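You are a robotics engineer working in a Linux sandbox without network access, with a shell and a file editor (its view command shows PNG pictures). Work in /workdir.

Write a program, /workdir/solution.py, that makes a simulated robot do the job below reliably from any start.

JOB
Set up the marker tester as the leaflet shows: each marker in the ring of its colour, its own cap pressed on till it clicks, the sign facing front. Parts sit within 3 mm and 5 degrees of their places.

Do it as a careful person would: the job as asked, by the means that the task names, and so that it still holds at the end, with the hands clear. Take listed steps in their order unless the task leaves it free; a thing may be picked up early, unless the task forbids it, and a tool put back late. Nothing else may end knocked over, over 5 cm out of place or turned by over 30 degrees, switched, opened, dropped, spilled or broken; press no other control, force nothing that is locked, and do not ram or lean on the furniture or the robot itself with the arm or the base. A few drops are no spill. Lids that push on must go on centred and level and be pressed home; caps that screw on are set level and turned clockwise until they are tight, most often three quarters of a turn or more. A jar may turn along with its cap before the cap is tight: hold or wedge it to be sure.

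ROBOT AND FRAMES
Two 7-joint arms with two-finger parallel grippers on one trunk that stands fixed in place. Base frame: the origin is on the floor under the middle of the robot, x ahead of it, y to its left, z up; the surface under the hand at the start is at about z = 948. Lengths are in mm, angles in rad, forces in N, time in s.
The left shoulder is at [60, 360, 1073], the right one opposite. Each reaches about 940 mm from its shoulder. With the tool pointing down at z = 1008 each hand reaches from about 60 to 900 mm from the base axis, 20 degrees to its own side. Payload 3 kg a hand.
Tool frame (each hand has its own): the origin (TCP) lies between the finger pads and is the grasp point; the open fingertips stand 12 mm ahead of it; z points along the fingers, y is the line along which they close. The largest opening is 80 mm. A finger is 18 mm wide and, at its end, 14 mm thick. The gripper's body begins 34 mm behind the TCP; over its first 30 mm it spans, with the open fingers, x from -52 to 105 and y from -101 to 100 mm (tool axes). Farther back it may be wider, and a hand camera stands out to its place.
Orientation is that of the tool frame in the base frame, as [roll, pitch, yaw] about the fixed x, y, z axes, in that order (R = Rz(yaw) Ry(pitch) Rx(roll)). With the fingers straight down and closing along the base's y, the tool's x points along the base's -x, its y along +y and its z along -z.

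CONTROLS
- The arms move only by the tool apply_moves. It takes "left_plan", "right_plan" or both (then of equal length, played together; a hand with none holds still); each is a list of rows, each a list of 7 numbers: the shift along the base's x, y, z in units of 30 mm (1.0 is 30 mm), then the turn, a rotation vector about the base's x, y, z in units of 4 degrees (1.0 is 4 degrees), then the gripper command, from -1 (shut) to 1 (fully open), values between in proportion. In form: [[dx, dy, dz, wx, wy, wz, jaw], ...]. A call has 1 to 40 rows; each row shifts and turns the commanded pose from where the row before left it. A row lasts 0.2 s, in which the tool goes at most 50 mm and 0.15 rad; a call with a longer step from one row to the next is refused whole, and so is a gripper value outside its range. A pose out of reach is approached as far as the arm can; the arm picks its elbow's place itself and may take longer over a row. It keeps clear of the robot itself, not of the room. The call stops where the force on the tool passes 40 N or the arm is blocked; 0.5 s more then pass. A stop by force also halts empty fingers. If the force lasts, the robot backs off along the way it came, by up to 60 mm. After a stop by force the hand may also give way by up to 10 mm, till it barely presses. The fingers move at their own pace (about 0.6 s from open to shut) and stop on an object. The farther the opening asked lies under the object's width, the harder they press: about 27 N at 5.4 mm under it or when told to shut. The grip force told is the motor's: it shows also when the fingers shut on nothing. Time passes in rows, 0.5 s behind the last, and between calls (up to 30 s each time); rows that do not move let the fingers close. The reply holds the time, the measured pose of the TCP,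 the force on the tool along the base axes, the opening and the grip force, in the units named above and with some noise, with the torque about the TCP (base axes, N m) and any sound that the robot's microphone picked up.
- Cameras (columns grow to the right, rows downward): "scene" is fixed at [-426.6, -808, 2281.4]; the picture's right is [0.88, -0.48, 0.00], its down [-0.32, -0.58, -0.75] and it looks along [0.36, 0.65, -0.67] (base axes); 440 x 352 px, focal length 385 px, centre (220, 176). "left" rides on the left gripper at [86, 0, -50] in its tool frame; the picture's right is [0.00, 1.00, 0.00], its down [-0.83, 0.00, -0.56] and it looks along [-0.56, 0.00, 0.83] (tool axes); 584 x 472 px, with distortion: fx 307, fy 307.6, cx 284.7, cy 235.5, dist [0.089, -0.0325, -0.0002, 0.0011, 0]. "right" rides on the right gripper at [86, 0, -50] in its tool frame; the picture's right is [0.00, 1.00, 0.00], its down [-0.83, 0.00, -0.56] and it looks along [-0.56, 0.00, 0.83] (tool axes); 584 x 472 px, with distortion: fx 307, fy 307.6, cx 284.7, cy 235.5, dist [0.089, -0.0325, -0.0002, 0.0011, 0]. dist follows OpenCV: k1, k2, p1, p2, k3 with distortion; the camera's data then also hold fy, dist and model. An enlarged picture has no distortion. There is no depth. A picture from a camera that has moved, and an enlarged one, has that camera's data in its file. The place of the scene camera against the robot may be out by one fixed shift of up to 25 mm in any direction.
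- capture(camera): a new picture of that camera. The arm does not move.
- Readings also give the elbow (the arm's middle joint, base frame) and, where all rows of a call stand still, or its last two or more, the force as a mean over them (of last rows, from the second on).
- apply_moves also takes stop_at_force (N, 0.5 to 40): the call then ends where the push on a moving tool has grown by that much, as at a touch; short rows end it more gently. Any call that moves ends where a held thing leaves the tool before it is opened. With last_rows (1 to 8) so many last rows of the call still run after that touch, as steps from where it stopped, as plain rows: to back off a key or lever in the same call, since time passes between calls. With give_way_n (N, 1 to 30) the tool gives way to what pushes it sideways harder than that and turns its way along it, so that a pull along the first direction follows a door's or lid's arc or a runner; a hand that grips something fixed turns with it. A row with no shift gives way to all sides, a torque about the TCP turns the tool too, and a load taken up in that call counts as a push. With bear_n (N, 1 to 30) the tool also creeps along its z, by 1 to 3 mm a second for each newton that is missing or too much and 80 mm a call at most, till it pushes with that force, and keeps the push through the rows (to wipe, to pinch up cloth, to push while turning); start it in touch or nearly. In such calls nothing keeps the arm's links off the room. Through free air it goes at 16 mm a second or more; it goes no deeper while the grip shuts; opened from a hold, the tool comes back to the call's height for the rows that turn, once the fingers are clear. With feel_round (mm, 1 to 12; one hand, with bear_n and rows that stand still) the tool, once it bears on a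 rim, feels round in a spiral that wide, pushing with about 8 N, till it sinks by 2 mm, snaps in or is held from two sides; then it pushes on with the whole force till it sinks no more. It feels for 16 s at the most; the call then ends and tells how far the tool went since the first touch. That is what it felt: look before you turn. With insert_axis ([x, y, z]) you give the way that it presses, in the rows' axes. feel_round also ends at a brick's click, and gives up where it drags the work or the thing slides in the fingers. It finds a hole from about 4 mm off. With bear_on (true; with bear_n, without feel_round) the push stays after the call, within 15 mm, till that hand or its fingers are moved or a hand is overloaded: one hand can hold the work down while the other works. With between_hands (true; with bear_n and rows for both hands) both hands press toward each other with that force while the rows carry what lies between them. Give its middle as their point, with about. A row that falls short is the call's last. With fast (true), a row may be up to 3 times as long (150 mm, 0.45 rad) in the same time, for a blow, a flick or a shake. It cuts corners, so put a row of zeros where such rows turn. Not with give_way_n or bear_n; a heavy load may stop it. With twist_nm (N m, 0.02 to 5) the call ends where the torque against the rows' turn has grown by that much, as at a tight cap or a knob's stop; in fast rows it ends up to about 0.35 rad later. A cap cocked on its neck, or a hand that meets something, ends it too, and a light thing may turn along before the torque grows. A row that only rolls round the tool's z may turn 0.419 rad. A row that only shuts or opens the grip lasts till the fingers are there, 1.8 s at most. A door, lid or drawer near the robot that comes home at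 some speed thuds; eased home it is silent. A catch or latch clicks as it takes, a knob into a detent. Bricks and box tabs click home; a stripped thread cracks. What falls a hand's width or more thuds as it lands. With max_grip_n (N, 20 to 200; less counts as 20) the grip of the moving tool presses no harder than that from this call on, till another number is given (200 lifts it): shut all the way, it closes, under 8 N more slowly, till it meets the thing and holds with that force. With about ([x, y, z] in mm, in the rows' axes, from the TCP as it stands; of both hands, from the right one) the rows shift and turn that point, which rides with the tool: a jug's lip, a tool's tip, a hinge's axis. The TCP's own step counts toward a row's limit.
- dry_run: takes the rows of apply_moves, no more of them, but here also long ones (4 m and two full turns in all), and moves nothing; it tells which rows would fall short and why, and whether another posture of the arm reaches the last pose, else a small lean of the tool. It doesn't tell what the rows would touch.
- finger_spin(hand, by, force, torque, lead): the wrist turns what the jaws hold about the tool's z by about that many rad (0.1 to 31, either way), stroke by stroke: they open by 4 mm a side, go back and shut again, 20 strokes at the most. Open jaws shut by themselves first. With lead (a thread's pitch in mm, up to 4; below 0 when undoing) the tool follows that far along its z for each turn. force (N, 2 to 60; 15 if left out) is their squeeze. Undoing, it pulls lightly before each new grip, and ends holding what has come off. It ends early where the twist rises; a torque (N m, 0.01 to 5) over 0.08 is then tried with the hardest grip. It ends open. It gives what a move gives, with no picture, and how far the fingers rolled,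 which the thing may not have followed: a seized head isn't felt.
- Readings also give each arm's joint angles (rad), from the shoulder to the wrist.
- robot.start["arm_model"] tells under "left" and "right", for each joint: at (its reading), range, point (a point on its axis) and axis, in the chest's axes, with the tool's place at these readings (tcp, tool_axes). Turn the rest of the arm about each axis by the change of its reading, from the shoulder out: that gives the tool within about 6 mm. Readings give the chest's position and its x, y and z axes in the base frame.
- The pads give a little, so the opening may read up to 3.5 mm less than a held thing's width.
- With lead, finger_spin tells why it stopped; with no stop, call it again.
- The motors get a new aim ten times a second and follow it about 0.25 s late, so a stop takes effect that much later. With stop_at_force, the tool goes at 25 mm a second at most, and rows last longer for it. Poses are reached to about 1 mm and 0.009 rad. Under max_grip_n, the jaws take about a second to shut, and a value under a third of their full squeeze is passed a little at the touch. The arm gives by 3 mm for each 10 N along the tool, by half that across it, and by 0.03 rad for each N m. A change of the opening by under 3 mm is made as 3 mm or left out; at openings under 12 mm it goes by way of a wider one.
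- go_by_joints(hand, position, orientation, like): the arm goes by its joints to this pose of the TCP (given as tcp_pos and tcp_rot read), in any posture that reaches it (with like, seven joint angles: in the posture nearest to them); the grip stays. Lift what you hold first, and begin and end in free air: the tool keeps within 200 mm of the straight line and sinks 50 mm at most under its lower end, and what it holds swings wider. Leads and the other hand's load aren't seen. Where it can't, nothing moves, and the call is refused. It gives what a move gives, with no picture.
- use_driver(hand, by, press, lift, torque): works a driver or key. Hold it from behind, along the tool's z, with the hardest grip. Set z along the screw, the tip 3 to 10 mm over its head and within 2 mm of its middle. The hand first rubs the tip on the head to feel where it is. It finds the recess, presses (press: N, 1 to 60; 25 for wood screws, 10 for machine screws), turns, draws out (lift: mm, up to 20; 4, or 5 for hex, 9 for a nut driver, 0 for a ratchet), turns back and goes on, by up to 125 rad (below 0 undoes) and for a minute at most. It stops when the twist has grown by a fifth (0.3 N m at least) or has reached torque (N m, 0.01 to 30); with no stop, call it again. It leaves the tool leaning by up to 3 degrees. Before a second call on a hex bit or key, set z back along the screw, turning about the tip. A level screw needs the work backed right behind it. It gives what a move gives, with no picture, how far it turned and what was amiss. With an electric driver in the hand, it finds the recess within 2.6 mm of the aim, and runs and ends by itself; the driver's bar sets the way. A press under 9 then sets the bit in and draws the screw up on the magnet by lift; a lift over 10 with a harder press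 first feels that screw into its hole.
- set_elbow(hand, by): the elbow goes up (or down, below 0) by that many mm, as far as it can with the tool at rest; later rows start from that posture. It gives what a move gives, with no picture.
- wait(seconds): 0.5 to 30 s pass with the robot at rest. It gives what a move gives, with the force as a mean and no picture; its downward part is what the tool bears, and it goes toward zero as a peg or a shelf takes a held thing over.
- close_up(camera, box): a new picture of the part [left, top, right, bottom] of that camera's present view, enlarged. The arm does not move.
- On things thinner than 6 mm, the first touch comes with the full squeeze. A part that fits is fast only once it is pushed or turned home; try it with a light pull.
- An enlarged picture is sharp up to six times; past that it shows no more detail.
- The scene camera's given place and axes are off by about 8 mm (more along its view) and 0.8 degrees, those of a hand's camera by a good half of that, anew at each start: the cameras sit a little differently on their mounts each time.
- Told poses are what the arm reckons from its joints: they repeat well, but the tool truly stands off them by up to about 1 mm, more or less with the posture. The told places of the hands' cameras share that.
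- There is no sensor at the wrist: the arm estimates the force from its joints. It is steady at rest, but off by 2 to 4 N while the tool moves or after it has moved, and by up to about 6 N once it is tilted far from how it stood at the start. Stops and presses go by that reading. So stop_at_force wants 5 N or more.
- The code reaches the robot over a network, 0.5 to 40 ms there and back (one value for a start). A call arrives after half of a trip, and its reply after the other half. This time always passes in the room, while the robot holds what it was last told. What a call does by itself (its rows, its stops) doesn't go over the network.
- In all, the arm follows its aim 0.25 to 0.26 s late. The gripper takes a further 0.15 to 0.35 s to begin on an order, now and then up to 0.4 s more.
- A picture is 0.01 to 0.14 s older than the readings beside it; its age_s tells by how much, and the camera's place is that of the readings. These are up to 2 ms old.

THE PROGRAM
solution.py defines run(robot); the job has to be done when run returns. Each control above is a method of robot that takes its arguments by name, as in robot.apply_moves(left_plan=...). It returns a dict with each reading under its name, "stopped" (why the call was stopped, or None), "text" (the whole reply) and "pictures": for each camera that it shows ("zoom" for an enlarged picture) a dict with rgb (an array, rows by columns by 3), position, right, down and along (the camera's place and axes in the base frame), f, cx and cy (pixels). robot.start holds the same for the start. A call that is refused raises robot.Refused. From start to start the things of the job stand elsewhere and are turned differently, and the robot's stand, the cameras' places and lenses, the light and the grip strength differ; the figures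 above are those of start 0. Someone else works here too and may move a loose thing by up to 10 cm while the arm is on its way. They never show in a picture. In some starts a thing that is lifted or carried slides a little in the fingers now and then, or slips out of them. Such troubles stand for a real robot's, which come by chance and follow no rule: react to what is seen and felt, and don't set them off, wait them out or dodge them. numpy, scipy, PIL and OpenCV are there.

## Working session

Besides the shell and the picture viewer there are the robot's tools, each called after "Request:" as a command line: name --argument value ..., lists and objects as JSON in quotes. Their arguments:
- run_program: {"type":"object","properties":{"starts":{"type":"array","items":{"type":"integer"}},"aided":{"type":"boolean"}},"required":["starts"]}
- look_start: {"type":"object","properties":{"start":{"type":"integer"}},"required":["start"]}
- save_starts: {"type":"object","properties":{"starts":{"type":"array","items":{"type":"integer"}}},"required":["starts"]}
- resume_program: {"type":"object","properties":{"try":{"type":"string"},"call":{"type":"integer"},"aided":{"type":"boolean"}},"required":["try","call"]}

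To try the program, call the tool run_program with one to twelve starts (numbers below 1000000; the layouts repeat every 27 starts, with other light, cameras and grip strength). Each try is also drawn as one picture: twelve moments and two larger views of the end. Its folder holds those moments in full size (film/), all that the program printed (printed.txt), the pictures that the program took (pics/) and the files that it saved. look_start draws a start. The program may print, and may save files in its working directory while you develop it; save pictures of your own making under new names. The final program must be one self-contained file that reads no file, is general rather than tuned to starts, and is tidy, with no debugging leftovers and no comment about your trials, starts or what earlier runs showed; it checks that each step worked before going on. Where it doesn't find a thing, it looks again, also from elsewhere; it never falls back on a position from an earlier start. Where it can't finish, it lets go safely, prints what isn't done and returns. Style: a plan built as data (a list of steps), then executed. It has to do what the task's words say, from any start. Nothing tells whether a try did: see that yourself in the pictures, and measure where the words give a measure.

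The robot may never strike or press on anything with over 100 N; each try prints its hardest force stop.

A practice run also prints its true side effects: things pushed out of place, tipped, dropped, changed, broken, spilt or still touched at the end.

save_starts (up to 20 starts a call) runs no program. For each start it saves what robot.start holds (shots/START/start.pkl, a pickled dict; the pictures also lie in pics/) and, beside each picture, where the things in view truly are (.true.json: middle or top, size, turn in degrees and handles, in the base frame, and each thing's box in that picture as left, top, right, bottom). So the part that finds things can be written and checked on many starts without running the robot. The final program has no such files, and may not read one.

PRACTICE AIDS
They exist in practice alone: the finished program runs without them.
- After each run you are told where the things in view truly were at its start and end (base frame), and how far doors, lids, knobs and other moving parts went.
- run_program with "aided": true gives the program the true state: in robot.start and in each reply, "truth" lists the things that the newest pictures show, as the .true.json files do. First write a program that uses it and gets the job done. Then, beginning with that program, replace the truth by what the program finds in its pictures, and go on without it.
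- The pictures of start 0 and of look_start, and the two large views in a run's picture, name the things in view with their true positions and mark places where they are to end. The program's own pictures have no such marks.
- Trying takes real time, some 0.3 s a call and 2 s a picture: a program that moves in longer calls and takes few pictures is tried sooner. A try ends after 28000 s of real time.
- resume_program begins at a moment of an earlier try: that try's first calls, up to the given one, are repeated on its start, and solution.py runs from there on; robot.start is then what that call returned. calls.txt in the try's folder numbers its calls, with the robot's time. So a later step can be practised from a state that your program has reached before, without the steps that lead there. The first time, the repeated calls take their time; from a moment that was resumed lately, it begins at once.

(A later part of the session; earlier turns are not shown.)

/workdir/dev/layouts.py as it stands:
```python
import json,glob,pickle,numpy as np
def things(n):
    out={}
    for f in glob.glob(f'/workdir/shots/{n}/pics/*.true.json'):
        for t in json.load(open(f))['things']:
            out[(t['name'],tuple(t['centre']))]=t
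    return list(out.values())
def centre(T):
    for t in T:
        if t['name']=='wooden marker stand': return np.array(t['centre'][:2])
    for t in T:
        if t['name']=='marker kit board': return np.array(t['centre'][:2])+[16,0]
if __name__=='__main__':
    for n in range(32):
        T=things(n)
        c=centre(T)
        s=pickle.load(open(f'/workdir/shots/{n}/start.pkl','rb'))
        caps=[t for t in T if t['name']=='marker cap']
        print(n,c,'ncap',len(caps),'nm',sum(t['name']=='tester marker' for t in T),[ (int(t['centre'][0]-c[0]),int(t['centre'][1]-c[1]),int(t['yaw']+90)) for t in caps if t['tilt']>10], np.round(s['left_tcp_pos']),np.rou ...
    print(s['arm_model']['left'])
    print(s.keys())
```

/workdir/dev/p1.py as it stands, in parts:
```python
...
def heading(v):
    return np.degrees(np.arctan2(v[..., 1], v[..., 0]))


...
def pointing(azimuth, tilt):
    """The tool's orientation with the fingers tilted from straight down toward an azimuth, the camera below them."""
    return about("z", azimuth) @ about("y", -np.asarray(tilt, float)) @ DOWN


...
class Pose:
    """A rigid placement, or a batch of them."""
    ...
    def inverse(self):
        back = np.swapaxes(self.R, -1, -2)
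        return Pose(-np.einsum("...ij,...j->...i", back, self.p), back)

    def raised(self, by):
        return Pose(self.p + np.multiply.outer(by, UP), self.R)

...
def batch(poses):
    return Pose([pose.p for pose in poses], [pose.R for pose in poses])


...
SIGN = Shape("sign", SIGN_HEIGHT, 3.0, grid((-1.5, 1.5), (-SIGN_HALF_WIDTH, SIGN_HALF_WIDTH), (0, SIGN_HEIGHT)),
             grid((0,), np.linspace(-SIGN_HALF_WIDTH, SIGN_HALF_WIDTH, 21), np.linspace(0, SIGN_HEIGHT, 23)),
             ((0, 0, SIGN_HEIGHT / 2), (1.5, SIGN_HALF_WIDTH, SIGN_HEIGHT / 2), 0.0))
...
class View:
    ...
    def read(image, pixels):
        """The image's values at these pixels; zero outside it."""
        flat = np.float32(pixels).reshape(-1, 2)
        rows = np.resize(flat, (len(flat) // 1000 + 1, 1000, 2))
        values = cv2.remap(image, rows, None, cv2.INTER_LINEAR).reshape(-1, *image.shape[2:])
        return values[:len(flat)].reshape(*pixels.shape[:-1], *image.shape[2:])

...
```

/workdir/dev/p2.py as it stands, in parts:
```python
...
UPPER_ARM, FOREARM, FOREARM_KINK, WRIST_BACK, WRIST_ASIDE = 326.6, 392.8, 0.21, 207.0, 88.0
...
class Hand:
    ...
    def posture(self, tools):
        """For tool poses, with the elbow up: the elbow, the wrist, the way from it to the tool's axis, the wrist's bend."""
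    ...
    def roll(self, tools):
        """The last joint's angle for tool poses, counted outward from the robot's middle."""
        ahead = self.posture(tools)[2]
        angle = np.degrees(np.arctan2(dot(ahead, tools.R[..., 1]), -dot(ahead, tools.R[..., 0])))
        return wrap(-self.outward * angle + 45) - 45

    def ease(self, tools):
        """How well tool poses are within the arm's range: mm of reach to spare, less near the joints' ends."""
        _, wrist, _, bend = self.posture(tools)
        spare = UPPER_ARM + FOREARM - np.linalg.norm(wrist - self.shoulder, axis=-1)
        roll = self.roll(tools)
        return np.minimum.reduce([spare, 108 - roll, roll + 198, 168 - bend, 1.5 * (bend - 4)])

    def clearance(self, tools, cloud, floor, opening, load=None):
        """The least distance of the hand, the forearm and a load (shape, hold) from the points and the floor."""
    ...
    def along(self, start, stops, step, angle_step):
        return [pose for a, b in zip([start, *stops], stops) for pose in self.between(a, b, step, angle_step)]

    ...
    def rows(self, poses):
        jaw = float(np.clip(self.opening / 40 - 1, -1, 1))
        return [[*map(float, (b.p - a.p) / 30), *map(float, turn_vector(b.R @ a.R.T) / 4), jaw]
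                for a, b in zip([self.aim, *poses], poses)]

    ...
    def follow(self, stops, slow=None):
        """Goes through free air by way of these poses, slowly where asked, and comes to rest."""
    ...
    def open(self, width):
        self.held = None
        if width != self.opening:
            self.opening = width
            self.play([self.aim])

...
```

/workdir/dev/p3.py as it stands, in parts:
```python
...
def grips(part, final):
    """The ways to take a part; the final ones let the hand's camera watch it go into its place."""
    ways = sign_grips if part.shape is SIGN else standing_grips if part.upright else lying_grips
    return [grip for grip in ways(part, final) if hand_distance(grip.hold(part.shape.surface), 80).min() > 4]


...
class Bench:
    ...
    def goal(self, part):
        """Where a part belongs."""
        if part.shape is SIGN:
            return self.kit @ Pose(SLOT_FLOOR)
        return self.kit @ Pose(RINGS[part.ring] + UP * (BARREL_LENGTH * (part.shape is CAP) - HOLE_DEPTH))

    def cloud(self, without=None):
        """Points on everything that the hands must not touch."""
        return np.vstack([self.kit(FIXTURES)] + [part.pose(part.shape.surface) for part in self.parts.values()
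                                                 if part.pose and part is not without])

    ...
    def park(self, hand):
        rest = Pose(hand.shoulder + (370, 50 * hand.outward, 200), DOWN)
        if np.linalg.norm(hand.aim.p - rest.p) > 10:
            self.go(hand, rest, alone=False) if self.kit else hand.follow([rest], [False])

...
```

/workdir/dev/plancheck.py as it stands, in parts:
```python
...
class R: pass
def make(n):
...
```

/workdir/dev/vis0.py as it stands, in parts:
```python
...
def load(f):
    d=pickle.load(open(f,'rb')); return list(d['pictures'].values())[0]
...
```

```bash
cd /workdir; cat dev/p1.py dev/p2.py dev/p3.py > solution.py; cat >> solution.py <<'E'

def run(robot):
    import pickle
    b=Bench(robot); rng=np.random.default_rng(0); out=[]
    for h in b.hands: b.park(h)
    for h in b.hands:
        h.follow([Pose((520,200*h.outward,1200),pointing(0,10))],[False])
        n=0
        while n<330:
            T=Pose((rng.uniform(590,810),rng.uniform(-280,400),rng.uniform(970,1200)),pointing(rng.uniform(-180,180) if n%2 else rng.uniform(-100,100),rng.uniform(-50,70)))
            e=h.ease(T)
            if not -50<e<45 or (n%3 and not -20<e<25): continue
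            n+=1
            path=h.along(h.aim,[T],60,12)
            r=robot.dry_run(**{h.side+'_plan':h.rows(path)})
            out.append((h.side,T.p,T.R,e,h.ease(batch(path)).min(),len(path),r['text']))
        b.park(h)
    pickle.dump(out,open('dry.pkl','wb'))
    for o in out[:12]: print(o[3:])
E
```

```text
(no output)
```

Request:
run_program --starts '[0]'

```text
start 0: the program ran to its end; ended at 20 s after 666 calls; force stops 0; side effects: none; picture: runs/009_start0/film.png
truly, at the start (base frame, mm): tester marker middle [790.0, 235.0, 1022.0], turned -90.0 degrees; tester marker middle [720.0, 235.0, 1022.0], turned -90.0 degrees; tester marker middle [790.0, 295.0, 1022.0], turned -90.0 degrees; tester marker middle [650.0, 235.0, 1022.0], turned -90.0 degrees; tester marker middle [720.0, 295.0, 1022.0], turned -90.0 degrees; tester marker middle [650.0, 295.0, 1022.0], turned -90.0 degrees; marker sign middle [755.0, -221.0, 1046.0], turned 180.0 degrees; marker cap middle [773.0, -155.0, 969.0], turned 0.0 degrees; marker cap middle [638.0, -114.0, 969.0], turned -88.0 degrees; marker cap middle [720.0, -95.0, 982.0], turned -90.0 degrees; marker cap middle [790.0, -95.0, 982.0], turned -90.0 degrees; marker cap middle [650.0, -155.0, 982.0], turned -90.0 degrees; marker cap middle [720.0, -155.0, 982.0], turned -90.0 degrees; kitchen scale tare button middle [619.0, 530.0, 967.0], slid to -0.0 (shut 0.0, open 2.0); marker kit board middle [725.0, 60.0, 965.0], turned -90.0 degrees; wooden marker stand middle [741.0, 60.0, 986.0], turned -90.0 degrees
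truly, at the end (base frame, mm): tester marker middle [790.0, 235.0, 1022.0], turned -90.0 degrees; tester marker middle [720.0, 235.0, 1022.0], turned -90.0 degrees; tester marker middle [790.0, 295.0, 1022.0], turned -90.0 degrees; tester marker middle [650.0, 235.0, 1022.0], turned -90.0 degrees; tester marker middle [720.0, 295.0, 1022.0], turned -90.0 degrees; tester marker middle [650.0, 295.0, 1022.0], turned -90.0 degrees; marker sign middle [755.0, -221.0, 1046.0], turned 180.0 degrees; marker cap middle [773.0, -155.0, 969.0], turned 0.0 degrees; marker cap middle [638.0, -114.0, 969.0], turned -88.0 degrees; marker cap middle [720.0, -95.0, 982.0], turned -90.0 degrees; marker cap middle [790.0, -95.0, 982.0], turned -90.0 degrees; marker cap middle [650.0, -155.0, 982.0], turned -90.0 degrees; marker cap middle [720.0, -155.0, 982.0], turned -90.0 degrees; kitchen scale tare button middle [619.0, 530.0, 967.0], slid to -0.0 (shut 0.0, open 2.0)
truly, parts that move: kitchen scale tare button slides from 0 (shut) to 2 (open) mm: -0 at the start, -0 to -0 on the way, -0 at the end
(np.float64(44.744195634132325), np.float64(44.74418020313669), 13, 'every row is in reach')
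(np.float64(11.6215719309846), np.float64(11.621577073352228), 6, 'every row is in reach')
(np.float64(11.222615647553766), np.float64(11.222601296284893), 7, 'every row is in reach')
(np.float64(28.738202085496027), np.float64(28.738203072041586), 8, 'every row is in reach')
(np.float64(-3.341037846381255), np.float64(-3.341036966890897), 9, 'every row is in reach')
(np.float64(3.6860437514897058), np.float64(3.6860435665232103), 19, 'every row is in reach')
(np.float64(-2.676232664483109), np.float64(-2.676231815130677), 9, 'every row is in reach')
(np.float64(-18.246069298113582), np.float64(-18.246068594448957), 10, 'every row is in reach')
(np.float64(-15.319223103588683), np.float64(-15.319219843457518), 12, 'every row is in reach')
(np.float64(21.773836360043106), np.float64(21.773820505603908), 19, 'every row is in reach')
(np.float64(-15.765124228358786), np.float64(-15.765143601309319), 4, 'left hand would fall short: row 4 (row 4: the arm is stretched; short by 13.0 mm and 0.035 rad; no clear posture reaches the last pose from here; it does with the tool turned by [-0.489, -0.105, 0.14] rad about the base axes)')
(np.float64(10.445725972150342), np.float64(10.445725423108684), 17, 'every row is in reach')
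```

```bash
cd /workdir; cat > /tmp/an.py <<'E'
import sys,re
sys.path.insert(0,'/workdir/dev')
from plancheck import *
b=make(0); H={h.side:h for h in b.hands}
D=pickle.load(open('runs/009_start0/dry.pkl','rb'))
rows=[]
for side,p,R_,e,em,n,text in D:
    h=H[side]; T=Pose(p,R_)
    _,w,_,bend=h.posture(T); sp=UPPER_ARM+FOREARM-np.linalg.norm(w-h.shoulder); roll=h.roll(T)
    ok='every row' in text
    why=re.findall(r'row \d+: ([^;]*); short by ([\d.]+) mm and ([\d.]+)',text)
    rows.append((side,ok,e,em,sp,bend,roll,np.degrees(np.arcsin(-R_[2,0])),heading(-R_[:,0]),p,why[-1:] ,n))
for lo,hi in zip(range(-50,45,5),range(-45,50,5)):
    s=[r for r in rows if lo<=r[3]<hi]
    if s: print(lo,hi,len(s),sum(r[1] for r in s))
print('--- failed with ease>0')
f=lambda r:print(r[0],'e%d em%d sp%d bend%d roll%d tilt%d az%d'%r[2:9],np.round(r[9]),r[10],r[11])
for r in rows:
    if not r[1] and r[3]>0: f(r)
print('--- ok with ease<-8')
for r in rows:
    if r[1] and r[3]<-8: f(r)
E
python3 /tmp/an.py
```

```text
-50 -45 8 0
-45 -40 7 0
-40 -35 5 0
-35 -30 7 0
-30 -25 4 3
-25 -20 9 5
-20 -15 64 36
-15 -10 56 23
-10 -5 50 29
-5 0 65 58
0 5 75 75
5 10 62 61
10 15 81 81
15 20 56 56
20 25 57 57
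25 30 16 16
30 35 17 17
35 40 9 9
40 45 12 12
--- failed with ease>0
left e8 em8 sp13 bend94 roll99 tilt67 az37 [ 598. -189. 1162.] [('the arm would meet the other arm', '44.0', '0.14')] 9
--- ok with ease<-8
left e-18 em-18 sp11 bend86 roll126 tilt0 az102 [ 757.   58. 1092.] [] 10
left e-15 em-15 sp93 bend72 roll123 tilt67 az72 [794. 378. 973.] [] 12
left e-11 em-11 sp175 bend63 roll119 tilt44 az75 [683. 317. 990.] [] 10
left e-17 em-17 sp165 bend19 roll125 tilt69 az-21 [ 606. -112. 1102.] [] 7
left e-17 em-17 sp184 bend40 roll-215 tilt-18 az140 [ 697.  202. 1043.] [] 20
left e-10 em-10 sp86 bend51 roll118 tilt-19 az125 [807. 276. 998.] [] 12
left e-11 em-11 sp115 bend27 roll119 tilt69 az-12 [ 672. -136. 1064.] [] 7
left e-16 em-16 sp38 bend95 roll124 tilt32 az91 [ 693.   97. 1059.] [] 11
left e0 em-9 sp209 bend7 roll108 tilt58 az4 [ 730.  292. 1036.] [] 5
left e-8 em-8 sp107 bend93 roll116 tilt53 az70 [ 621.  110. 1148.] [] 11
left e-17 em-17 sp56 bend49 roll125 tilt-33 az112 [ 757.  -44. 1104.] [] 12
left e-15 em-15 sp36 bend112 roll123 tilt51 az85 [ 615.   47. 1135.] [] 12
left e-12 em-12 sp186 bend42 roll-210 tilt-28 az161 [ 701.  370. 1175.] [] 19
left e-12 em-23 sp156 bend4 roll-210 tilt66 az-11 [ 738.  204. 1095.] [] 36
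left e-14 em-14 sp47 bend30 roll-212 tilt-34 az122 [ 714. -191.  982.] [] 23
left e-19 em-19 sp212 bend27 roll127 tilt-23 az124 [647.  79. 973.] [] 12
left e-9 em-9 sp68 bend85 roll117 tilt20 az98 [ 716.  244. 1100.] [] 11
left e-11 em-11 sp186 bend83 roll119 tilt67 az80 [ 649.  387. 1133.] [] 13
left e-16 em-16 sp88 bend54 roll124 tilt-24 az120 [ 770.  141. 1110.] [] 12
left e-10 em-10 sp45 bend86 roll-208 tilt0 az153 [ 745.  384. 1183.] [] 18
left e-17 em-17 sp75 bend94 roll-215 tilt32 az108 [ 617.   88. 1018.] [] 25
left e-8 em-8 sp53 bend97 roll116 tilt33 az86 [ 668.  130. 1153.] [] 11
left e-25 em-25 sp61 bend99 roll-223 tilt44 az122 [ 694.  359. 1004.] [] 25
left e-12 em-12 sp54 bend107 roll-210 tilt35 az127 [ 639.  193. 1078.] [] 23
left e-19 em-19 sp11 bend114 roll-217 tilt28 az108 [ 615.   13. 1129.] [] 24
left e-19 em-19 sp0 bend133 roll-217 tilt56 az114 [ 603.   53. 1014.] [] 26
left e-18 em-18 sp-1 bend89 roll126 tilt-6 az83 [ 617. -195. 1101.] [] 8
left e-11 em-11 sp221 bend26 roll119 tilt62 az-1 [ 637.   38. 1064.] [] 5
left e-11 em-11 sp139 bend13 roll119 tilt-46 az140 [ 760.   53. 1064.] [] 15
left e-13 em-13 sp88 bend64 roll121 tilt-1 az99 [ 708.   83. 1012.] [] 10
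left e-15 em-15 sp184 bend45 roll123 tilt64 az42 [ 753.  326. 1015.] [] 9
left e-11 em-11 sp132 bend6 roll119 tilt60 az12 [ 769.  378. 1160.] [] 6
left e-25 em-25 sp37 bend103 roll133 tilt31 az95 [ 620.   29. 1103.] [] 11
left e-18 em-18 sp0 bend101 roll-216 tilt19 az108 [686. -29. 990.] [] 24
left e-16 em-16 sp112 bend99 roll124 tilt54 az96 [ 641.  292. 1127.] [] 13
left e-15 em-15 sp302 bend56 roll123 tilt69 az39 [ 602.  264. 1106.] [] 9
left e-15 em-15 sp222 bend59 roll123 tilt-9 az118 [ 599.  265. 1108.] [] 11
left e-16 em-16 sp19 bend117 roll124 tilt57 az96 [ 672.  127. 1091.] [] 14
left e-15 em-15 sp25 bend102 roll123 tilt56 az71 [ 622.  -51. 1000.] [] 11
left e-15 em-15 sp79 bend102 roll123 tilt43 az93 [ 632.  179. 1151.] [] 12
left e-17 em-17 sp28 bend108 roll125 tilt45 az97 [ 683.  140. 1098.] [] 13
right e-13 em-13 sp204 bend56 roll121 tilt-16 az-115 [ 619. -194. 1121.] [] 11
right e-18 em-18 sp39 bend102 roll126 tilt59 az-90 [ 708. -164. 1007.] [] 13
right e-9 em-9 sp4 bend92 roll117 tilt18 az-70 [ 624.  147. 1016.] [] 8
right e-19 em-19 sp142 bend92 roll127 tilt58 az-83 [ 623. -213. 1071.] [] 12
right e-22 em-22 sp268 bend21 roll130 tilt56 az-14 [ 652. -268.  998.] [] 6
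right e-18 em-18 sp48 bend43 roll-216 tilt-37 az-113 [ 662.  209. 1145.] [] 24
right e-9 em-9 sp95 bend88 roll117 tilt66 az-68 [ 713. -176. 1099.] [] 12
right e-11 em-11 sp38 bend101 roll119 tilt54 az-81 [ 697. -107. 1069.] [] 12
right e6 em-21 sp297 bend8 roll68 tilt50 az16 [ 613. -114. 1010.] [] 5
right e-16 em-16 sp183 bend66 roll124 tilt62 az-53 [ 682. -201. 1013.] [] 10
right e-11 em-11 sp31 bend30 roll-209 tilt-39 az-125 [ 743.  196. 1032.] [] 23
right e-22 em-22 sp149 bend45 roll-220 tilt-27 az-118 [ 624.   27. 1152.] [] 23
right e-19 em-19 sp67 bend90 roll127 tilt16 az-97 [ 642.  -88. 1138.] [] 10
right e-16 em-16 sp94 bend80 roll124 tilt61 az-56 [665. -26. 980.] [] 10
right e-10 em-10 sp113 bend74 roll118 tilt65 az-43 [ 675.  -14. 1045.] [] 9
right e-12 em-12 sp108 bend7 roll120 tilt44 az1 [ 770. -254. 1007.] [] 6
right e-15 em-15 sp141 bend79 roll123 tilt39 az-71 [ 597.  -84. 1037.] [] 10
right e-14 em-14 sp152 bend69 roll122 tilt47 az-70 [ 677. -210.  987.] [] 10
right e-14 em-14 sp106 bend102 roll122 tilt65 az-84 [ 642. -205. 1135.] [] 13
right e-10 em-10 sp188 bend37 roll118 tilt61 az0 [ 596.   82. 1030.] [] 6
right e-25 em-25 sp59 bend68 roll133 tilt-1 az-113 [ 745.  -95. 1022.] [] 11
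right e8 em-8 sp272 bend9 roll65 tilt59 az2 [ 689. -253. 1101.] [] 5
right e-12 em-12 sp84 bend88 roll120 tilt28 az-92 [ 670. -175. 1103.] [] 11
right e-18 em-18 sp32 bend91 roll-216 tilt21 az-110 [676. -29. 991.] [] 24
right e-11 em-11 sp5 bend102 roll-209 tilt16 az-133 [ 751. -171. 1057.] [] 21
right e-15 em-15 sp78 bend38 roll123 tilt-44 az-124 [ 787.  -23. 1158.] [] 14
right e-16 em-16 sp200 bend39 roll124 tilt-16 az-129 [ 687. -260.  992.] [] 12
right e-8 em-8 sp209 bend22 roll-206 tilt64 az17 [626. -10. 971.] [] 37
right e-18 em-18 sp180 bend18 roll-216 tilt63 az19 [631.  37. 989.] [] 37
right e-8 em-8 sp161 bend20 roll-206 tilt-40 az-133 [ 650.   73. 1126.] [] 22
right e-18 em-18 sp138 bend78 roll126 tilt56 az-78 [ 687. -263.  995.] [] 12
right e-8 em-8 sp76 bend72 roll116 tilt52 az-46 [675.  36. 972.] [] 8
right e-24 em-24 sp77 bend97 roll132 tilt31 az-98 [ 614. -107. 1111.] [] 12
right e-10 em-10 sp187 bend36 roll118 tilt67 az4 [ 600.   86. 1092.] [] 6
right e-18 em-18 sp50 bend54 roll-216 tilt-13 az-103 [609. 209. 982.] [] 23
right e-15 em-15 sp71 bend69 roll123 tilt-12 az-107 [ 728.  -99. 1119.] [] 11
```

```bash
cd /workdir; python3 - <<'E'
s=open('dev/p2.py').read()
s=s.replace("np.minimum.reduce([spare, 108 - roll, roll + 198, 168 - bend, 1.5 * (bend - 4)])","np.minimum.reduce([spare + 4, 120 - roll, roll + 210, 168 - bend, 2 * bend])")
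open('dev/p2.py','w').write(s)
E
cat > /tmp/an2.py <<'E'
import sys,re
sys.path.insert(0,'/workdir/dev')
from plancheck import *
for n in (2,0,5,1):
    b=make(n); s=b.parts[SIGN,None]; h=b.right
    print('layout',n,b.kit.p)
    for g in grips(s,True)[:8]:
        out=''
        for T in (g.tools[0],g.tools[0].raised(45),b.goal(s)@g.hold.inverse(),(b.goal(s)@g.hold.inverse()).raised(45)):
            _,w,_,bend=h.posture(T)
            out+=' | sp%4d bend%4d roll%4d room%5.1f'%(UPPER_ARM+FOREARM-np.linalg.norm(w-h.shoulder),bend,h.roll(T),h.clearance(batch([T]),b.cloud(s),959,24)[0])
        print(round(np.degrees(np.arcsin(-T.R[2,0]))),out)
E
python3 /tmp/an2.py; grep -n "joint angles" runs/007_start0/printed.txt | head; grep -n "sign" runs/007_start0/printed.txt | cut -c1-200 | head -20
```

```text
layout 2 [741.  10. 959.]
40  | sp 252 bend  14 roll  23 room 30.0 | sp 236 bend  20 roll  19 room 30.0 | sp  15 bend  78 roll -81 room 30.0 | sp   1 bend  86 roll -75 room 30.0
45  | sp 257 bend   7 roll  38 room 30.0 | sp 249 bend  13 roll  25 room 30.0 | sp  21 bend  76 roll -84 room 30.0 | sp   8 bend  82 roll -79 room 30.0
50  | sp 184 bend   8 roll 111 room 30.0 | sp 250 bend   7 roll  44 room 30.0 | sp  26 bend  74 roll -88 room 30.0 | sp  14 bend  79 roll -83 room 30.0
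55  | sp 161 bend  12 roll-210 room 30.0 | sp 175 bend  10 roll 116 room 30.0 | sp  31 bend  74 roll -91 room 30.0 | sp  19 bend  78 roll -86 room 30.0
60  | sp 279 bend  10 roll  52 room 30.0 | sp 281 bend  14 roll  30 room 30.0 | sp  35 bend  74 roll -95 room 30.0 | sp  24 bend  77 roll -89 room 30.0
65  | sp 242 bend   7 roll 101 room 30.0 | sp 269 bend  11 roll  61 room 30.0 | sp  39 bend  74 roll -98 room 30.0 | sp  29 bend  76 roll -93 room 30.0
70  | sp 216 bend  11 roll-211 room 30.0 | sp 225 bend   7 roll 115 room 30.0 | sp  42 bend  75 roll-101 room 30.0 | sp  33 bend  76 roll -96 room 30.0
75  | sp 227 bend  18 roll-201 room 30.0 | sp 214 bend  12 roll-209 room 30.0 | sp  45 bend  76 roll-104 room 30.0 | sp  37 bend  77 roll -99 room 30.0
layout 0 [741.  60. 959.]
40  | sp 239 bend  17 roll  34 room 30.0 | sp 225 bend  22 roll  28 room 30.0 | sp   4 bend  79 roll -75 room 30.0 | sp  -9 bend  84 roll -72 room 30.0
45  | sp 244 bend  11 roll  47 room 30.0 | sp 235 bend  16 roll  36 room 30.0 | sp  10 bend  75 roll -79 room 30.0 | sp  -2 bend  82 roll -73 room 30.0
50  | sp 226 bend   7 roll  76 room 30.0 | sp 239 bend  10 roll  50 room 30.0 | sp  16 bend  73 roll -83 room 30.0 | sp   4 bend  79 roll -77 room 30.0
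55  | sp 222 bend   5 roll  91 room 30.0 | sp 223 bend   7 roll  77 room 30.0 | sp  21 bend  72 roll -87 room 30.0 | sp  10 bend  76 roll -82 room 30.0
60  | sp 251 bend   7 roll  78 room 30.0 | sp 233 bend   5 roll  81 room 30.0 | sp  26 bend  71 roll -91 room 30.0 | sp  16 bend  74 roll -86 room 30.0
65  | sp 223 bend   9 roll 116 room 30.0 | sp 237 bend   7 roll  88 room 30.0 | sp  30 bend  71 roll -95 room 30.0 | sp  21 bend  73 roll -90 room 30.0
70  | sp 217 bend  14 roll-220 room 30.0 | sp 215 bend  10 roll 122 room 30.0 | sp  34 bend  71 roll -98 room 30.0 | sp  25 bend  73 roll -93 room 30.0
75  | sp 225 bend  20 roll-210 room 30.0 | sp 214 bend  15 roll-219 room 30.0 | sp  37 bend  72 roll-102 room 30.0 | sp  29 bend  73 roll -97 room 30.0
layout 5 [741. 110. 959.]
40  | sp 223 bend  20 roll  42 room 30.0 | sp 209 bend  25 roll  36 room 30.0 | sp -10 bend  78 roll -71 room 30.0 | sp -24 bend  81 roll -69 room 30.0
45  | sp 228 bend  15 roll  54 room 30.0 | sp 219 bend  19 roll  45 room 30.0 | sp  -2 bend  77 roll -73 room 30.0 | sp -16 bend  79 roll -71 room 30.0
50  | sp 224 bend  11 roll  71 room 30.0 | sp 223 bend  15 roll  57 room 30.0 | sp   3 bend  73 roll -77 room 30.0 | sp  -8 bend  78 roll -73 room 30.0
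55  | sp 219 bend  10 roll  87 room 30.0 | sp 219 bend  12 roll  73 room 30.0 | sp   9 bend  71 roll -82 room 30.0 | sp  -1 bend  76 roll -75 room 30.0
60  | sp 218 bend  11 roll 100 room 30.0 | sp 215 bend  10 roll  89 room 30.0 | sp  14 bend  69 roll -86 room 30.0 | sp   4 bend  73 roll -80 room 30.0
65  | sp 213 bend  13 roll 117 room 30.0 | sp 212 bend  12 roll 103 room 30.0 | sp  18 bend  68 roll -91 room 30.0 | sp   9 bend  71 roll -85 room 30.0
70  | sp 213 bend  18 roll 132 room 30.0 | sp 209 bend  15 roll 120 room 30.0 | sp  22 bend  68 roll -95 room 30.0 | sp  14 bend  70 roll -89 room 30.0
75  | sp 219 bend  23 roll-217 room 30.0 | sp 210 bend  19 roll 133 room 30.0 | sp  25 bend  69 roll -99 room 30.0 | sp  18 bend  70 roll -93 room 30.0
layout 1 [741. 160. 959.]
40  | sp 203 bend  23 roll  48 room 30.0 | sp 190 bend  28 roll  43 room 30.0 | sp -28 bend  76 roll -68 room 30.0 | sp -42 bend  78 roll -67 room 30.0
45  | sp 209 bend  19 roll  59 room 30.0 | sp 199 bend  23 roll  51 room 30.0 | sp -20 bend  74 roll -71 room 30.0 | sp -33 bend  76 roll -69 room 30.0
50  | sp 209 bend  16 roll  73 room 30.0 | sp 204 bend  19 roll  62 room 30.0 | sp -12 bend  72 roll -73 room 30.0 | sp -25 bend  75 roll -71 room 30.0
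55  | sp 206 bend  15 roll  88 room 30.0 | sp 204 bend  17 roll  76 room 30.0 | sp  -5 bend  71 roll -76 room 30.0 | sp -17 bend  73 roll -73 room 30.0
60  | sp 204 bend  15 roll 101 room 30.0 | sp 202 bend  16 roll  90 room 30.0 | sp   0 bend  70 roll -78 room 30.0 | sp -10 bend  71 roll -76 room 30.0
65  | sp 203 bend  18 roll 114 room 30.0 | sp 200 bend  17 roll 103 room 30.0 | sp   4 bend  67 roll -84 room 30.0 | sp  -4 bend  70 roll -78 room 30.0
70  | sp 204 bend  21 roll 126 room 30.0 | sp 199 bend  19 roll 116 room 30.0 | sp   8 bend  66 roll -89 room 30.0 | sp   1 bend  69 roll -81 room 30.0
75  | sp 209 bend  26 roll-224 room 30.0 | sp 202 bend  23 roll 127 room 30.0 | sp  11 bend  66 roll -94 room 30.0 | sp   4 bend  68 roll -87 room 30.0
17:[{'name': 'marker sign', 'centre': [786.0, 59.0, 1081.0], 'size': [154.0, 3.0, 175.0], 'yaw': -90.0, 'tilt': 3, 'foot_top_z': [994.0, 1169.0]}]
```

```bash
cd /workdir; cat >> /tmp/an.py <<'E'
print('--- failed with spare>20')
for r in rows:
    if not r[1] and r[4]>20: f(r)
print('--- small bend')
for r in rows:
    if r[5]<25 and r[1]: f(r)
E
python3 /tmp/an.py | sed -n '/failed with spare/,$p' | cut -c1-170; head -16 runs/007_start0/printed.txt | cut -c1-200
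```

```text
--- failed with spare>20
left e6 em-25 sp80 bend9 roll-191 tilt55 az-44 [ 599. -133. 1080.] [('joint 7 at its end (1 is at the shoulder)', '10.0', '0.175')] 38
left e-6 em-9 sp43 bend12 roll-204 tilt53 az-22 [728. -65. 975.] [('joint 7 at its end (1 is at the shoulder)', '11.0', '0.157')] 36
--- small bend
left e-1 em-1 sp109 bend3 roll-163 tilt39 az0 [722. 374. 987.] [] 6
left e5 em5 sp321 bend7 roll-30 tilt47 az-6 [ 630.  375. 1154.] [] 4
left e8 em8 sp203 bend9 roll71 tilt53 az-8 [ 701.  232. 1180.] [] 5
left e-17 em-17 sp165 bend19 roll125 tilt69 az-21 [ 606. -112. 1102.] [] 7
left e9 em9 sp224 bend10 roll34 tilt51 az-14 [ 674.  105. 1197.] [] 5
left e5 em5 sp297 bend24 roll102 tilt45 az15 [ 596.  173. 1021.] [] 5
left e3 em3 sp134 bend7 roll104 tilt55 az-22 [ 664.   -4. 1170.] [] 6
left e2 em2 sp173 bend5 roll57 tilt51 az0 [ 768.  337. 1143.] [] 5
left e13 em13 sp140 bend13 roll9 tilt46 az-17 [ 784.   94. 1132.] [] 5
left e12 em12 sp290 bend12 roll-46 tilt47 az-22 [ 643.  267. 1163.] [] 6
left e24 em24 sp150 bend20 roll-37 tilt32 az-59 [ 599. -152.  991.] [] 8
left e4 em4 sp136 bend6 roll-111 tilt61 az-53 [ 594. -119. 1170.] [] 10
left e10 em10 sp155 bend13 roll97 tilt63 az-16 [ 664.  -48. 1160.] [] 6
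left e11 em11 sp139 bend11 roll70 tilt49 az-28 [ 609. -163. 1084.] [] 7
left e0 em-9 sp209 bend7 roll108 tilt58 az4 [ 730.  292. 1036.] [] 5
left e13 em13 sp13 bend18 roll-17 tilt51 az-47 [ 755. -246. 1032.] [] 9
left e-12 em-23 sp156 bend4 roll-210 tilt66 az-11 [ 738.  204. 1095.] [] 36
left e10 em10 sp239 bend11 roll-12 tilt39 az-6 [ 722.  326. 1092.] [] 5
left e14 em4 sp279 bend13 roll-118 tilt66 az-18 [ 639.  338. 1150.] [] 7
left e21 em13 sp272 bend18 roll-119 tilt56 az-30 [ 651.  275. 1043.] [] 7
left e1 em1 sp50 bend4 roll-7 tilt51 az-43 [ 703. -248.  992.] [] 9
left e10 em10 sp204 bend10 roll-4 tilt31 az-17 [732. 173. 981.] [] 6
left e-6 em-6 sp163 bend24 roll114 tilt62 az27 [ 789.  363. 1058.] [] 7
left e27 em27 sp172 bend22 roll1 tilt32 az-26 [ 700.   37. 1071.] [] 5
left e12 em12 sp141 bend12 roll-18 tilt45 az-19 [ 810.  174. 1110.] [] 6
left e18 em18 sp279 bend20 roll89 tilt58 az23 [ 643.  348. 1178.] [] 7
left e7 em7 sp99 bend9 roll-176 tilt-46 az136 [ 654. -216. 1054.] [] 22
left e6 em2 sp166 bend8 roll-119 tilt56 az-23 [752. 203. 972.] [] 6
left e14 em14 sp178 bend13 roll84 tilt59 az-5 [ 706.   82. 1177.] [] 5
left e13 em12 sp88 bend13 roll-102 tilt62 az-42 [ 792.   12. 1084.] [] 9
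left e12 em12 sp153 bend12 roll-21 tilt37 az-43 [ 662.  -98. 1013.] [] 7
left e15 em15 sp108 bend14 roll-34 tilt43 az-42 [ 747.  -62. 1049.] [] 7
left e6 em6 sp280 bend8 roll0 tilt52 az-11 [ 708.  275. 1060.] [] 5
left e23 em23 sp273 bend19 roll72 tilt40 az6 [ 630.  163. 1058.] [] 4
left e14 em14 sp149 bend15 roll-183 tilt-37 az166 [ 802.  195. 1052.] [] 19
left e11 em11 sp75 bend17 roll96 tilt64 az-22 [ 664. -210. 1110.] [] 8
left e15 em15 sp146 bend14 roll76 tilt54 az-11 [ 711.   -7. 1132.] [] 5
left e14 em14 sp78 bend16 roll93 tilt60 az-15 [ 727. -129. 1090.] [] 7
left e-11 em-11 sp139 bend13 roll119 tilt-46 az140 [ 760.   53. 1064.] [] 15
left e0 em0 sp139 bend4 roll-120 tilt58 az-41 [ 665.  -10. 1120.] [] 8
left e-11 em-11 sp132 bend6 roll119 tilt60 az12 [ 769.  378. 1160.] [] 6
left e16 em16 sp16 bend18 roll-118 tilt67 az-59 [ 753. -204.  997.] [] 11
left e23 em23 sp23 bend22 roll-41 tilt52 az-54 [ 770. -200. 1075.] [] 9
left e7 em7 sp257 bend9 roll70 tilt47 az0 [ 667.  209. 1101.] [] 4
left e13 em13 sp104 bend12 roll-64 tilt43 az-54 [ 690. -131.  977.] [] 8
left e11 em11 sp234 bend11 roll81 tilt57 az8 [ 695.  267. 1168.] [] 5
left e28 em12 sp276 bend23 roll-133 tilt69 az-42 [ 611.  135. 1106.] [] 9
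left e6 em3 sp311 bend8 roll72 tilt46 az13 [647. 369. 981.] [] 6
left e7 em-4 sp343 bend8 roll2 tilt53 az-17 [ 623.  186. 1087.] [] 6
left e4 em2 sp276 bend6 roll-3 tilt65 az-17 [ 692.  196. 1180.] [] 7
left e6 em6 sp340 bend8 roll43 tilt35 az2 [ 600.  270. 1037.] [] 4
left e30 em30 sp217 bend24 roll-54 tilt35 az-61 [ 592.  -31. 1064.] [] 8
right e19 em19 sp148 bend16 roll9 tilt46 az31 [ 679.   64. 1183.] [] 6
right e21 em6 sp221 bend18 roll-172 tilt64 az14 [ 688. -232.  986.] [] 6
right e24 em24 sp160 bend20 roll77 tilt54 az8 [ 676.   28. 1147.] [] 5
right e10 em10 sp149 bend10 roll-47 tilt39 az52 [636. 127. 990.] [] 8
right e-22 em-22 sp268 bend21 roll130 tilt56 az-14 [ 652. -268.  998.] [] 6
right e21 em15 sp167 bend18 roll-116 tilt67 az44 [ 717.  -69. 1124.] [] 9
right e3 em3 sp241 bend19 roll-194 tilt-33 az-152 [ 659. -125. 1089.] [] 20
right e0 em0 sp174 bend3 roll22 tilt39 az13 [ 774. -171.  985.] [] 6
right e1 em1 sp258 bend4 roll92 tilt43 az15 [ 590.  -66. 1000.] [] 5
right e10 em4 sp110 bend11 roll-153 tilt50 az30 [ 716. -103. 1027.] [] 7
right e11 em6 sp107 bend11 roll-35 tilt66 az47 [ 713.  161. 1072.] [] 9
right e3 em3 sp119 bend6 roll-173 tilt-46 az-139 [ 664.  177. 1052.] [] 22
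right e6 em-21 sp297 bend8 roll68 tilt50 az16 [ 613. -114. 1010.] [] 5
right e10 em10 sp262 bend10 roll-64 tilt34 az40 [ 629. -121.  986.] [] 6
right e-12 em-12 sp108 bend7 roll120 tilt44 az1 [ 770. -254. 1007.] [] 6
right e7 em4 sp58 bend9 roll-173 tilt55 az23 [ 765.  -94. 1073.] [] 6
right e5 em5 sp10 bend7 roll-85 tilt58 az53 [ 685.  278. 1052.] [] 9
right e7 em7 sp138 bend8 roll-19 tilt50 az38 [ 699.   85. 1137.] [] 7
right e31 em31 sp173 bend24 roll-60 tilt39 az34 [ 764. -249. 1072.] [] 6
right e5 em3 sp203 bend7 roll-132 tilt57 az16 [ 709. -267.  999.] [] 6
right e11 em11 sp196 bend13 roll-186 tilt-31 az-139 [614.  76. 997.] [] 21
right e9 em9 sp185 bend10 roll64 tilt42 az23 [ 617.   76. 1031.] [] 6
right e7 em7 sp50 bend8 roll-116 tilt66 az47 [ 754.  126. 1053.] [] 9
right e9 em9 sp188 bend10 roll95 tilt53 az3 [ 708. -112. 1067.] [] 5
right e21 em21 sp92 bend20 roll-176 tilt-45 az-157 [ 807.  -29. 1147.] [] 20
right e8 em-8 sp272 bend9 roll65 tilt59 az2 [ 689. -253. 1101.] [] 5
right e5 em5 sp325 bend7 roll5 tilt51 az16 [ 634. -158. 1051.] [] 5
right e18 em18 sp226 bend16 roll-177 tilt-44 az-158 [ 666. -105. 1191.] [] 20
right e0 em0 sp91 bend12 roll107 tilt68 az12 [ 763.   33. 1136.] [] 6
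right e7 em7 sp7 bend10 roll-116 tilt67 az51 [ 712.  213. 1158.] [] 10
right e23 em23 sp94 bend19 roll-18 tilt42 az51 [ 645.  211. 1083.] [] 8
right e12 em12 sp260 bend12 roll63 tilt35 az6 [ 619.  -87. 1001.] [] 5
right e2 em2 sp122 bend5 roll41 tilt43 az15 [797. -78. 999.] [] 7
right e4 em4 sp260 bend7 roll46 tilt39 az21 [ 604.  -39. 1052.] [] 5
right e6 em6 sp163 bend8 roll-68 tilt53 az40 [ 687.   -3. 1158.] [] 8
right e-8 em-8 sp209 bend22 roll-206 tilt64 az17 [626. -10. 971.] [] 37
right e-18 em-18 sp180 bend18 roll-216 tilt63 az19 [631.  37. 989.] [] 37
right e-8 em-8 sp161 bend20 roll-206 tilt-40 az-133 [ 650.   73. 1126.] [] 22
right e18 em18 sp161 bend16 roll-168 tilt-35 az-149 [ 671.   60. 1037.] [] 20
right e20 em2 sp199 bend17 roll-151 tilt65 az29 [ 702. -158. 1017.] [] 8
right e9 em1 sp211 bend10 roll1 tilt52 az27 [ 701.  -19. 1000.] [] 6
right e12 em12 sp71 bend12 roll87 tilt64 az13 [ 781.   36. 1178.] [] 6
right e23 em23 sp46 bend19 roll-33 tilt54 az48 [ 754.  171. 1156.] [] 9
right e-7 em-7 sp191 bend9 roll115 tilt55 az23 [600.  61. 996.] [] 6
right e10 em10 sp194 bend10 roll-149 tilt-37 az-165 [ 712.  -78. 1029.] [] 19
right e12 em12 sp12 bend18 roll-78 tilt68 az69 [ 646.  339. 1136.] [] 12
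right e8 em5 sp335 bend9 roll46 tilt51 az9 [ 605. -150. 1076.] [] 5
right e15 em15 sp288 bend14 roll-40 tilt31 az41 [ 592.  -90. 1019.] [] 6
start 45.1 [752.9, 112.2, 1117.0] [3.141, 0.613, -2.796] F [3.8, -2.4, 0.2] o 18.7 {'stopped': "stopped in row 18 (right hand): the force on the tool changed by as much as was asked; the commanded pos
bear12 47.2 [752.0, 111.7, 1116.8] [3.139, 0.621, -2.796] F [2.7, -2.8, 11.0] o 18.7 {'stopped': 'None'} [0.515, 0.66, 0.148, 1.213, -0.375, 0.696, 0.476]
bear16 49.4 [752.5, 111.9, 1116.6] [3.138, 0.625, -2.798] F [2.1, -3.1, 15.6] o 18.7 {'stopped': 'None'} [0.515, 0.661, 0.147, 1.215, -0.377, 0.689, 0.478]
bear20 51.5 [752.0, 111.5, 1115.4] [3.136, 0.63, -2.798] F [2.9, -3.7, 19.8] o 18.7 {'stopped': 'None', 'heard': 'snap'} [0.515, 0.658, 0.145, 1.225, -0.379, 0.679, 0.48]
bear24 53.6 [751.8, 111.6, 1115.3] [3.136, 0.634, -2.798] F [3.1, -3.5, 22.9] o 18.7 {'stopped': 'None'} [0.515, 0.656, 0.145, 1.23, -0.38, 0.672, 0.483]
bear28 55.7 [751.7, 111.8, 1115.2] [3.136, 0.639, -2.798] F [3.5, -3.9, 28.0] o 18.7 {'stopped': 'None'} [0.515, 0.654, 0.141, 1.234, -0.382, 0.663, 0.487]
open 58.1 [752.4, 111.2, 1115.6] [3.136, 0.637, -2.798] F [3.2, -3.2, -2.1] o 33.5 {'stopped': 'None'} [0.515, 0.653, 0.141, 1.236, -0.38, 0.667, 0.483]
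pre 64.7 [660.2, -222.2, 1138.5] [-3.135, 1.044, -3.14] F [2.9, -3.5, -1.4] o 29.6 {'stopped': 'None'} [-0.218, -0.058, 0.333, 2.175, -1.761, 0.098, 1.834]
at 66.9 [692.1, -221.6, 1121.2] [3.135, 1.047, 3.141] F [2.6, -1.8, -1.2] o 29.6 {'stopped': 'None'} [-0.213, 0.065, 0.335, 2.068, -1.866, 0.117, 1.911]
grip 68.2 [692.1, -221.4, 1121.2] [3.131, 1.047, 3.129] F [2.5, -2.2, -1.4] o 3.1 {'stopped': 'None'} [-0.209, 0.063, 0.337, 2.07, -1.852, 0.124, 1.906]
lift 69.5 [691.6, -222.2, 1160.6] [-3.138, 1.045, -3.133] F [3.4, -4.8, -1.6] o 3.1 {'stopped': 'None'} [-0.215, 0.003, 0.323, 2.093, -1.555, 0.091, 1.604]
turned 75.7 [788.6, -200.5, 1199.4] [3.138, 1.047, -1.572] F [1.1, -2.5, -0.1] o 3.1 {'stopped': 'None'} [-0.716, 1.206, 1.585, 1.141, -0.29, 1.272, -1.189]
hover 79.2 [789.5, -2.3, 1184.4] [3.138, 1.047, -1.573] F [2.7, -1.6, -0.5] o 3.1 {'stopped': 'None'} [-0.326, 1.19, 1.45, 1.0, -0.3, 1.068, -1.094]
STOP stopped in row 12 (right hand): the force on the tool changed by as much as was asked; the commanded pose now lies on the row's line, as far along as the tool got
down 84.9 [789.5, -4.2, 1156.1] [-3.14, 1.051, -1.569] F [2.3, -2.5, 1.7] o 3.1 {'stopped': "stopped in row 12 (right hand): the force on the tool changed by as much as was asked; the commanded pose n
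open 86.5 [789.5, -4.2, 1156.1] [-3.14, 1.051, -1.569] F [1.6, -2.5, 1.6] o 29.9 {'stopped': 'None'} [-0.367, 1.236, 1.471, 1.075, -0.342, 1.019, -1.103]
```

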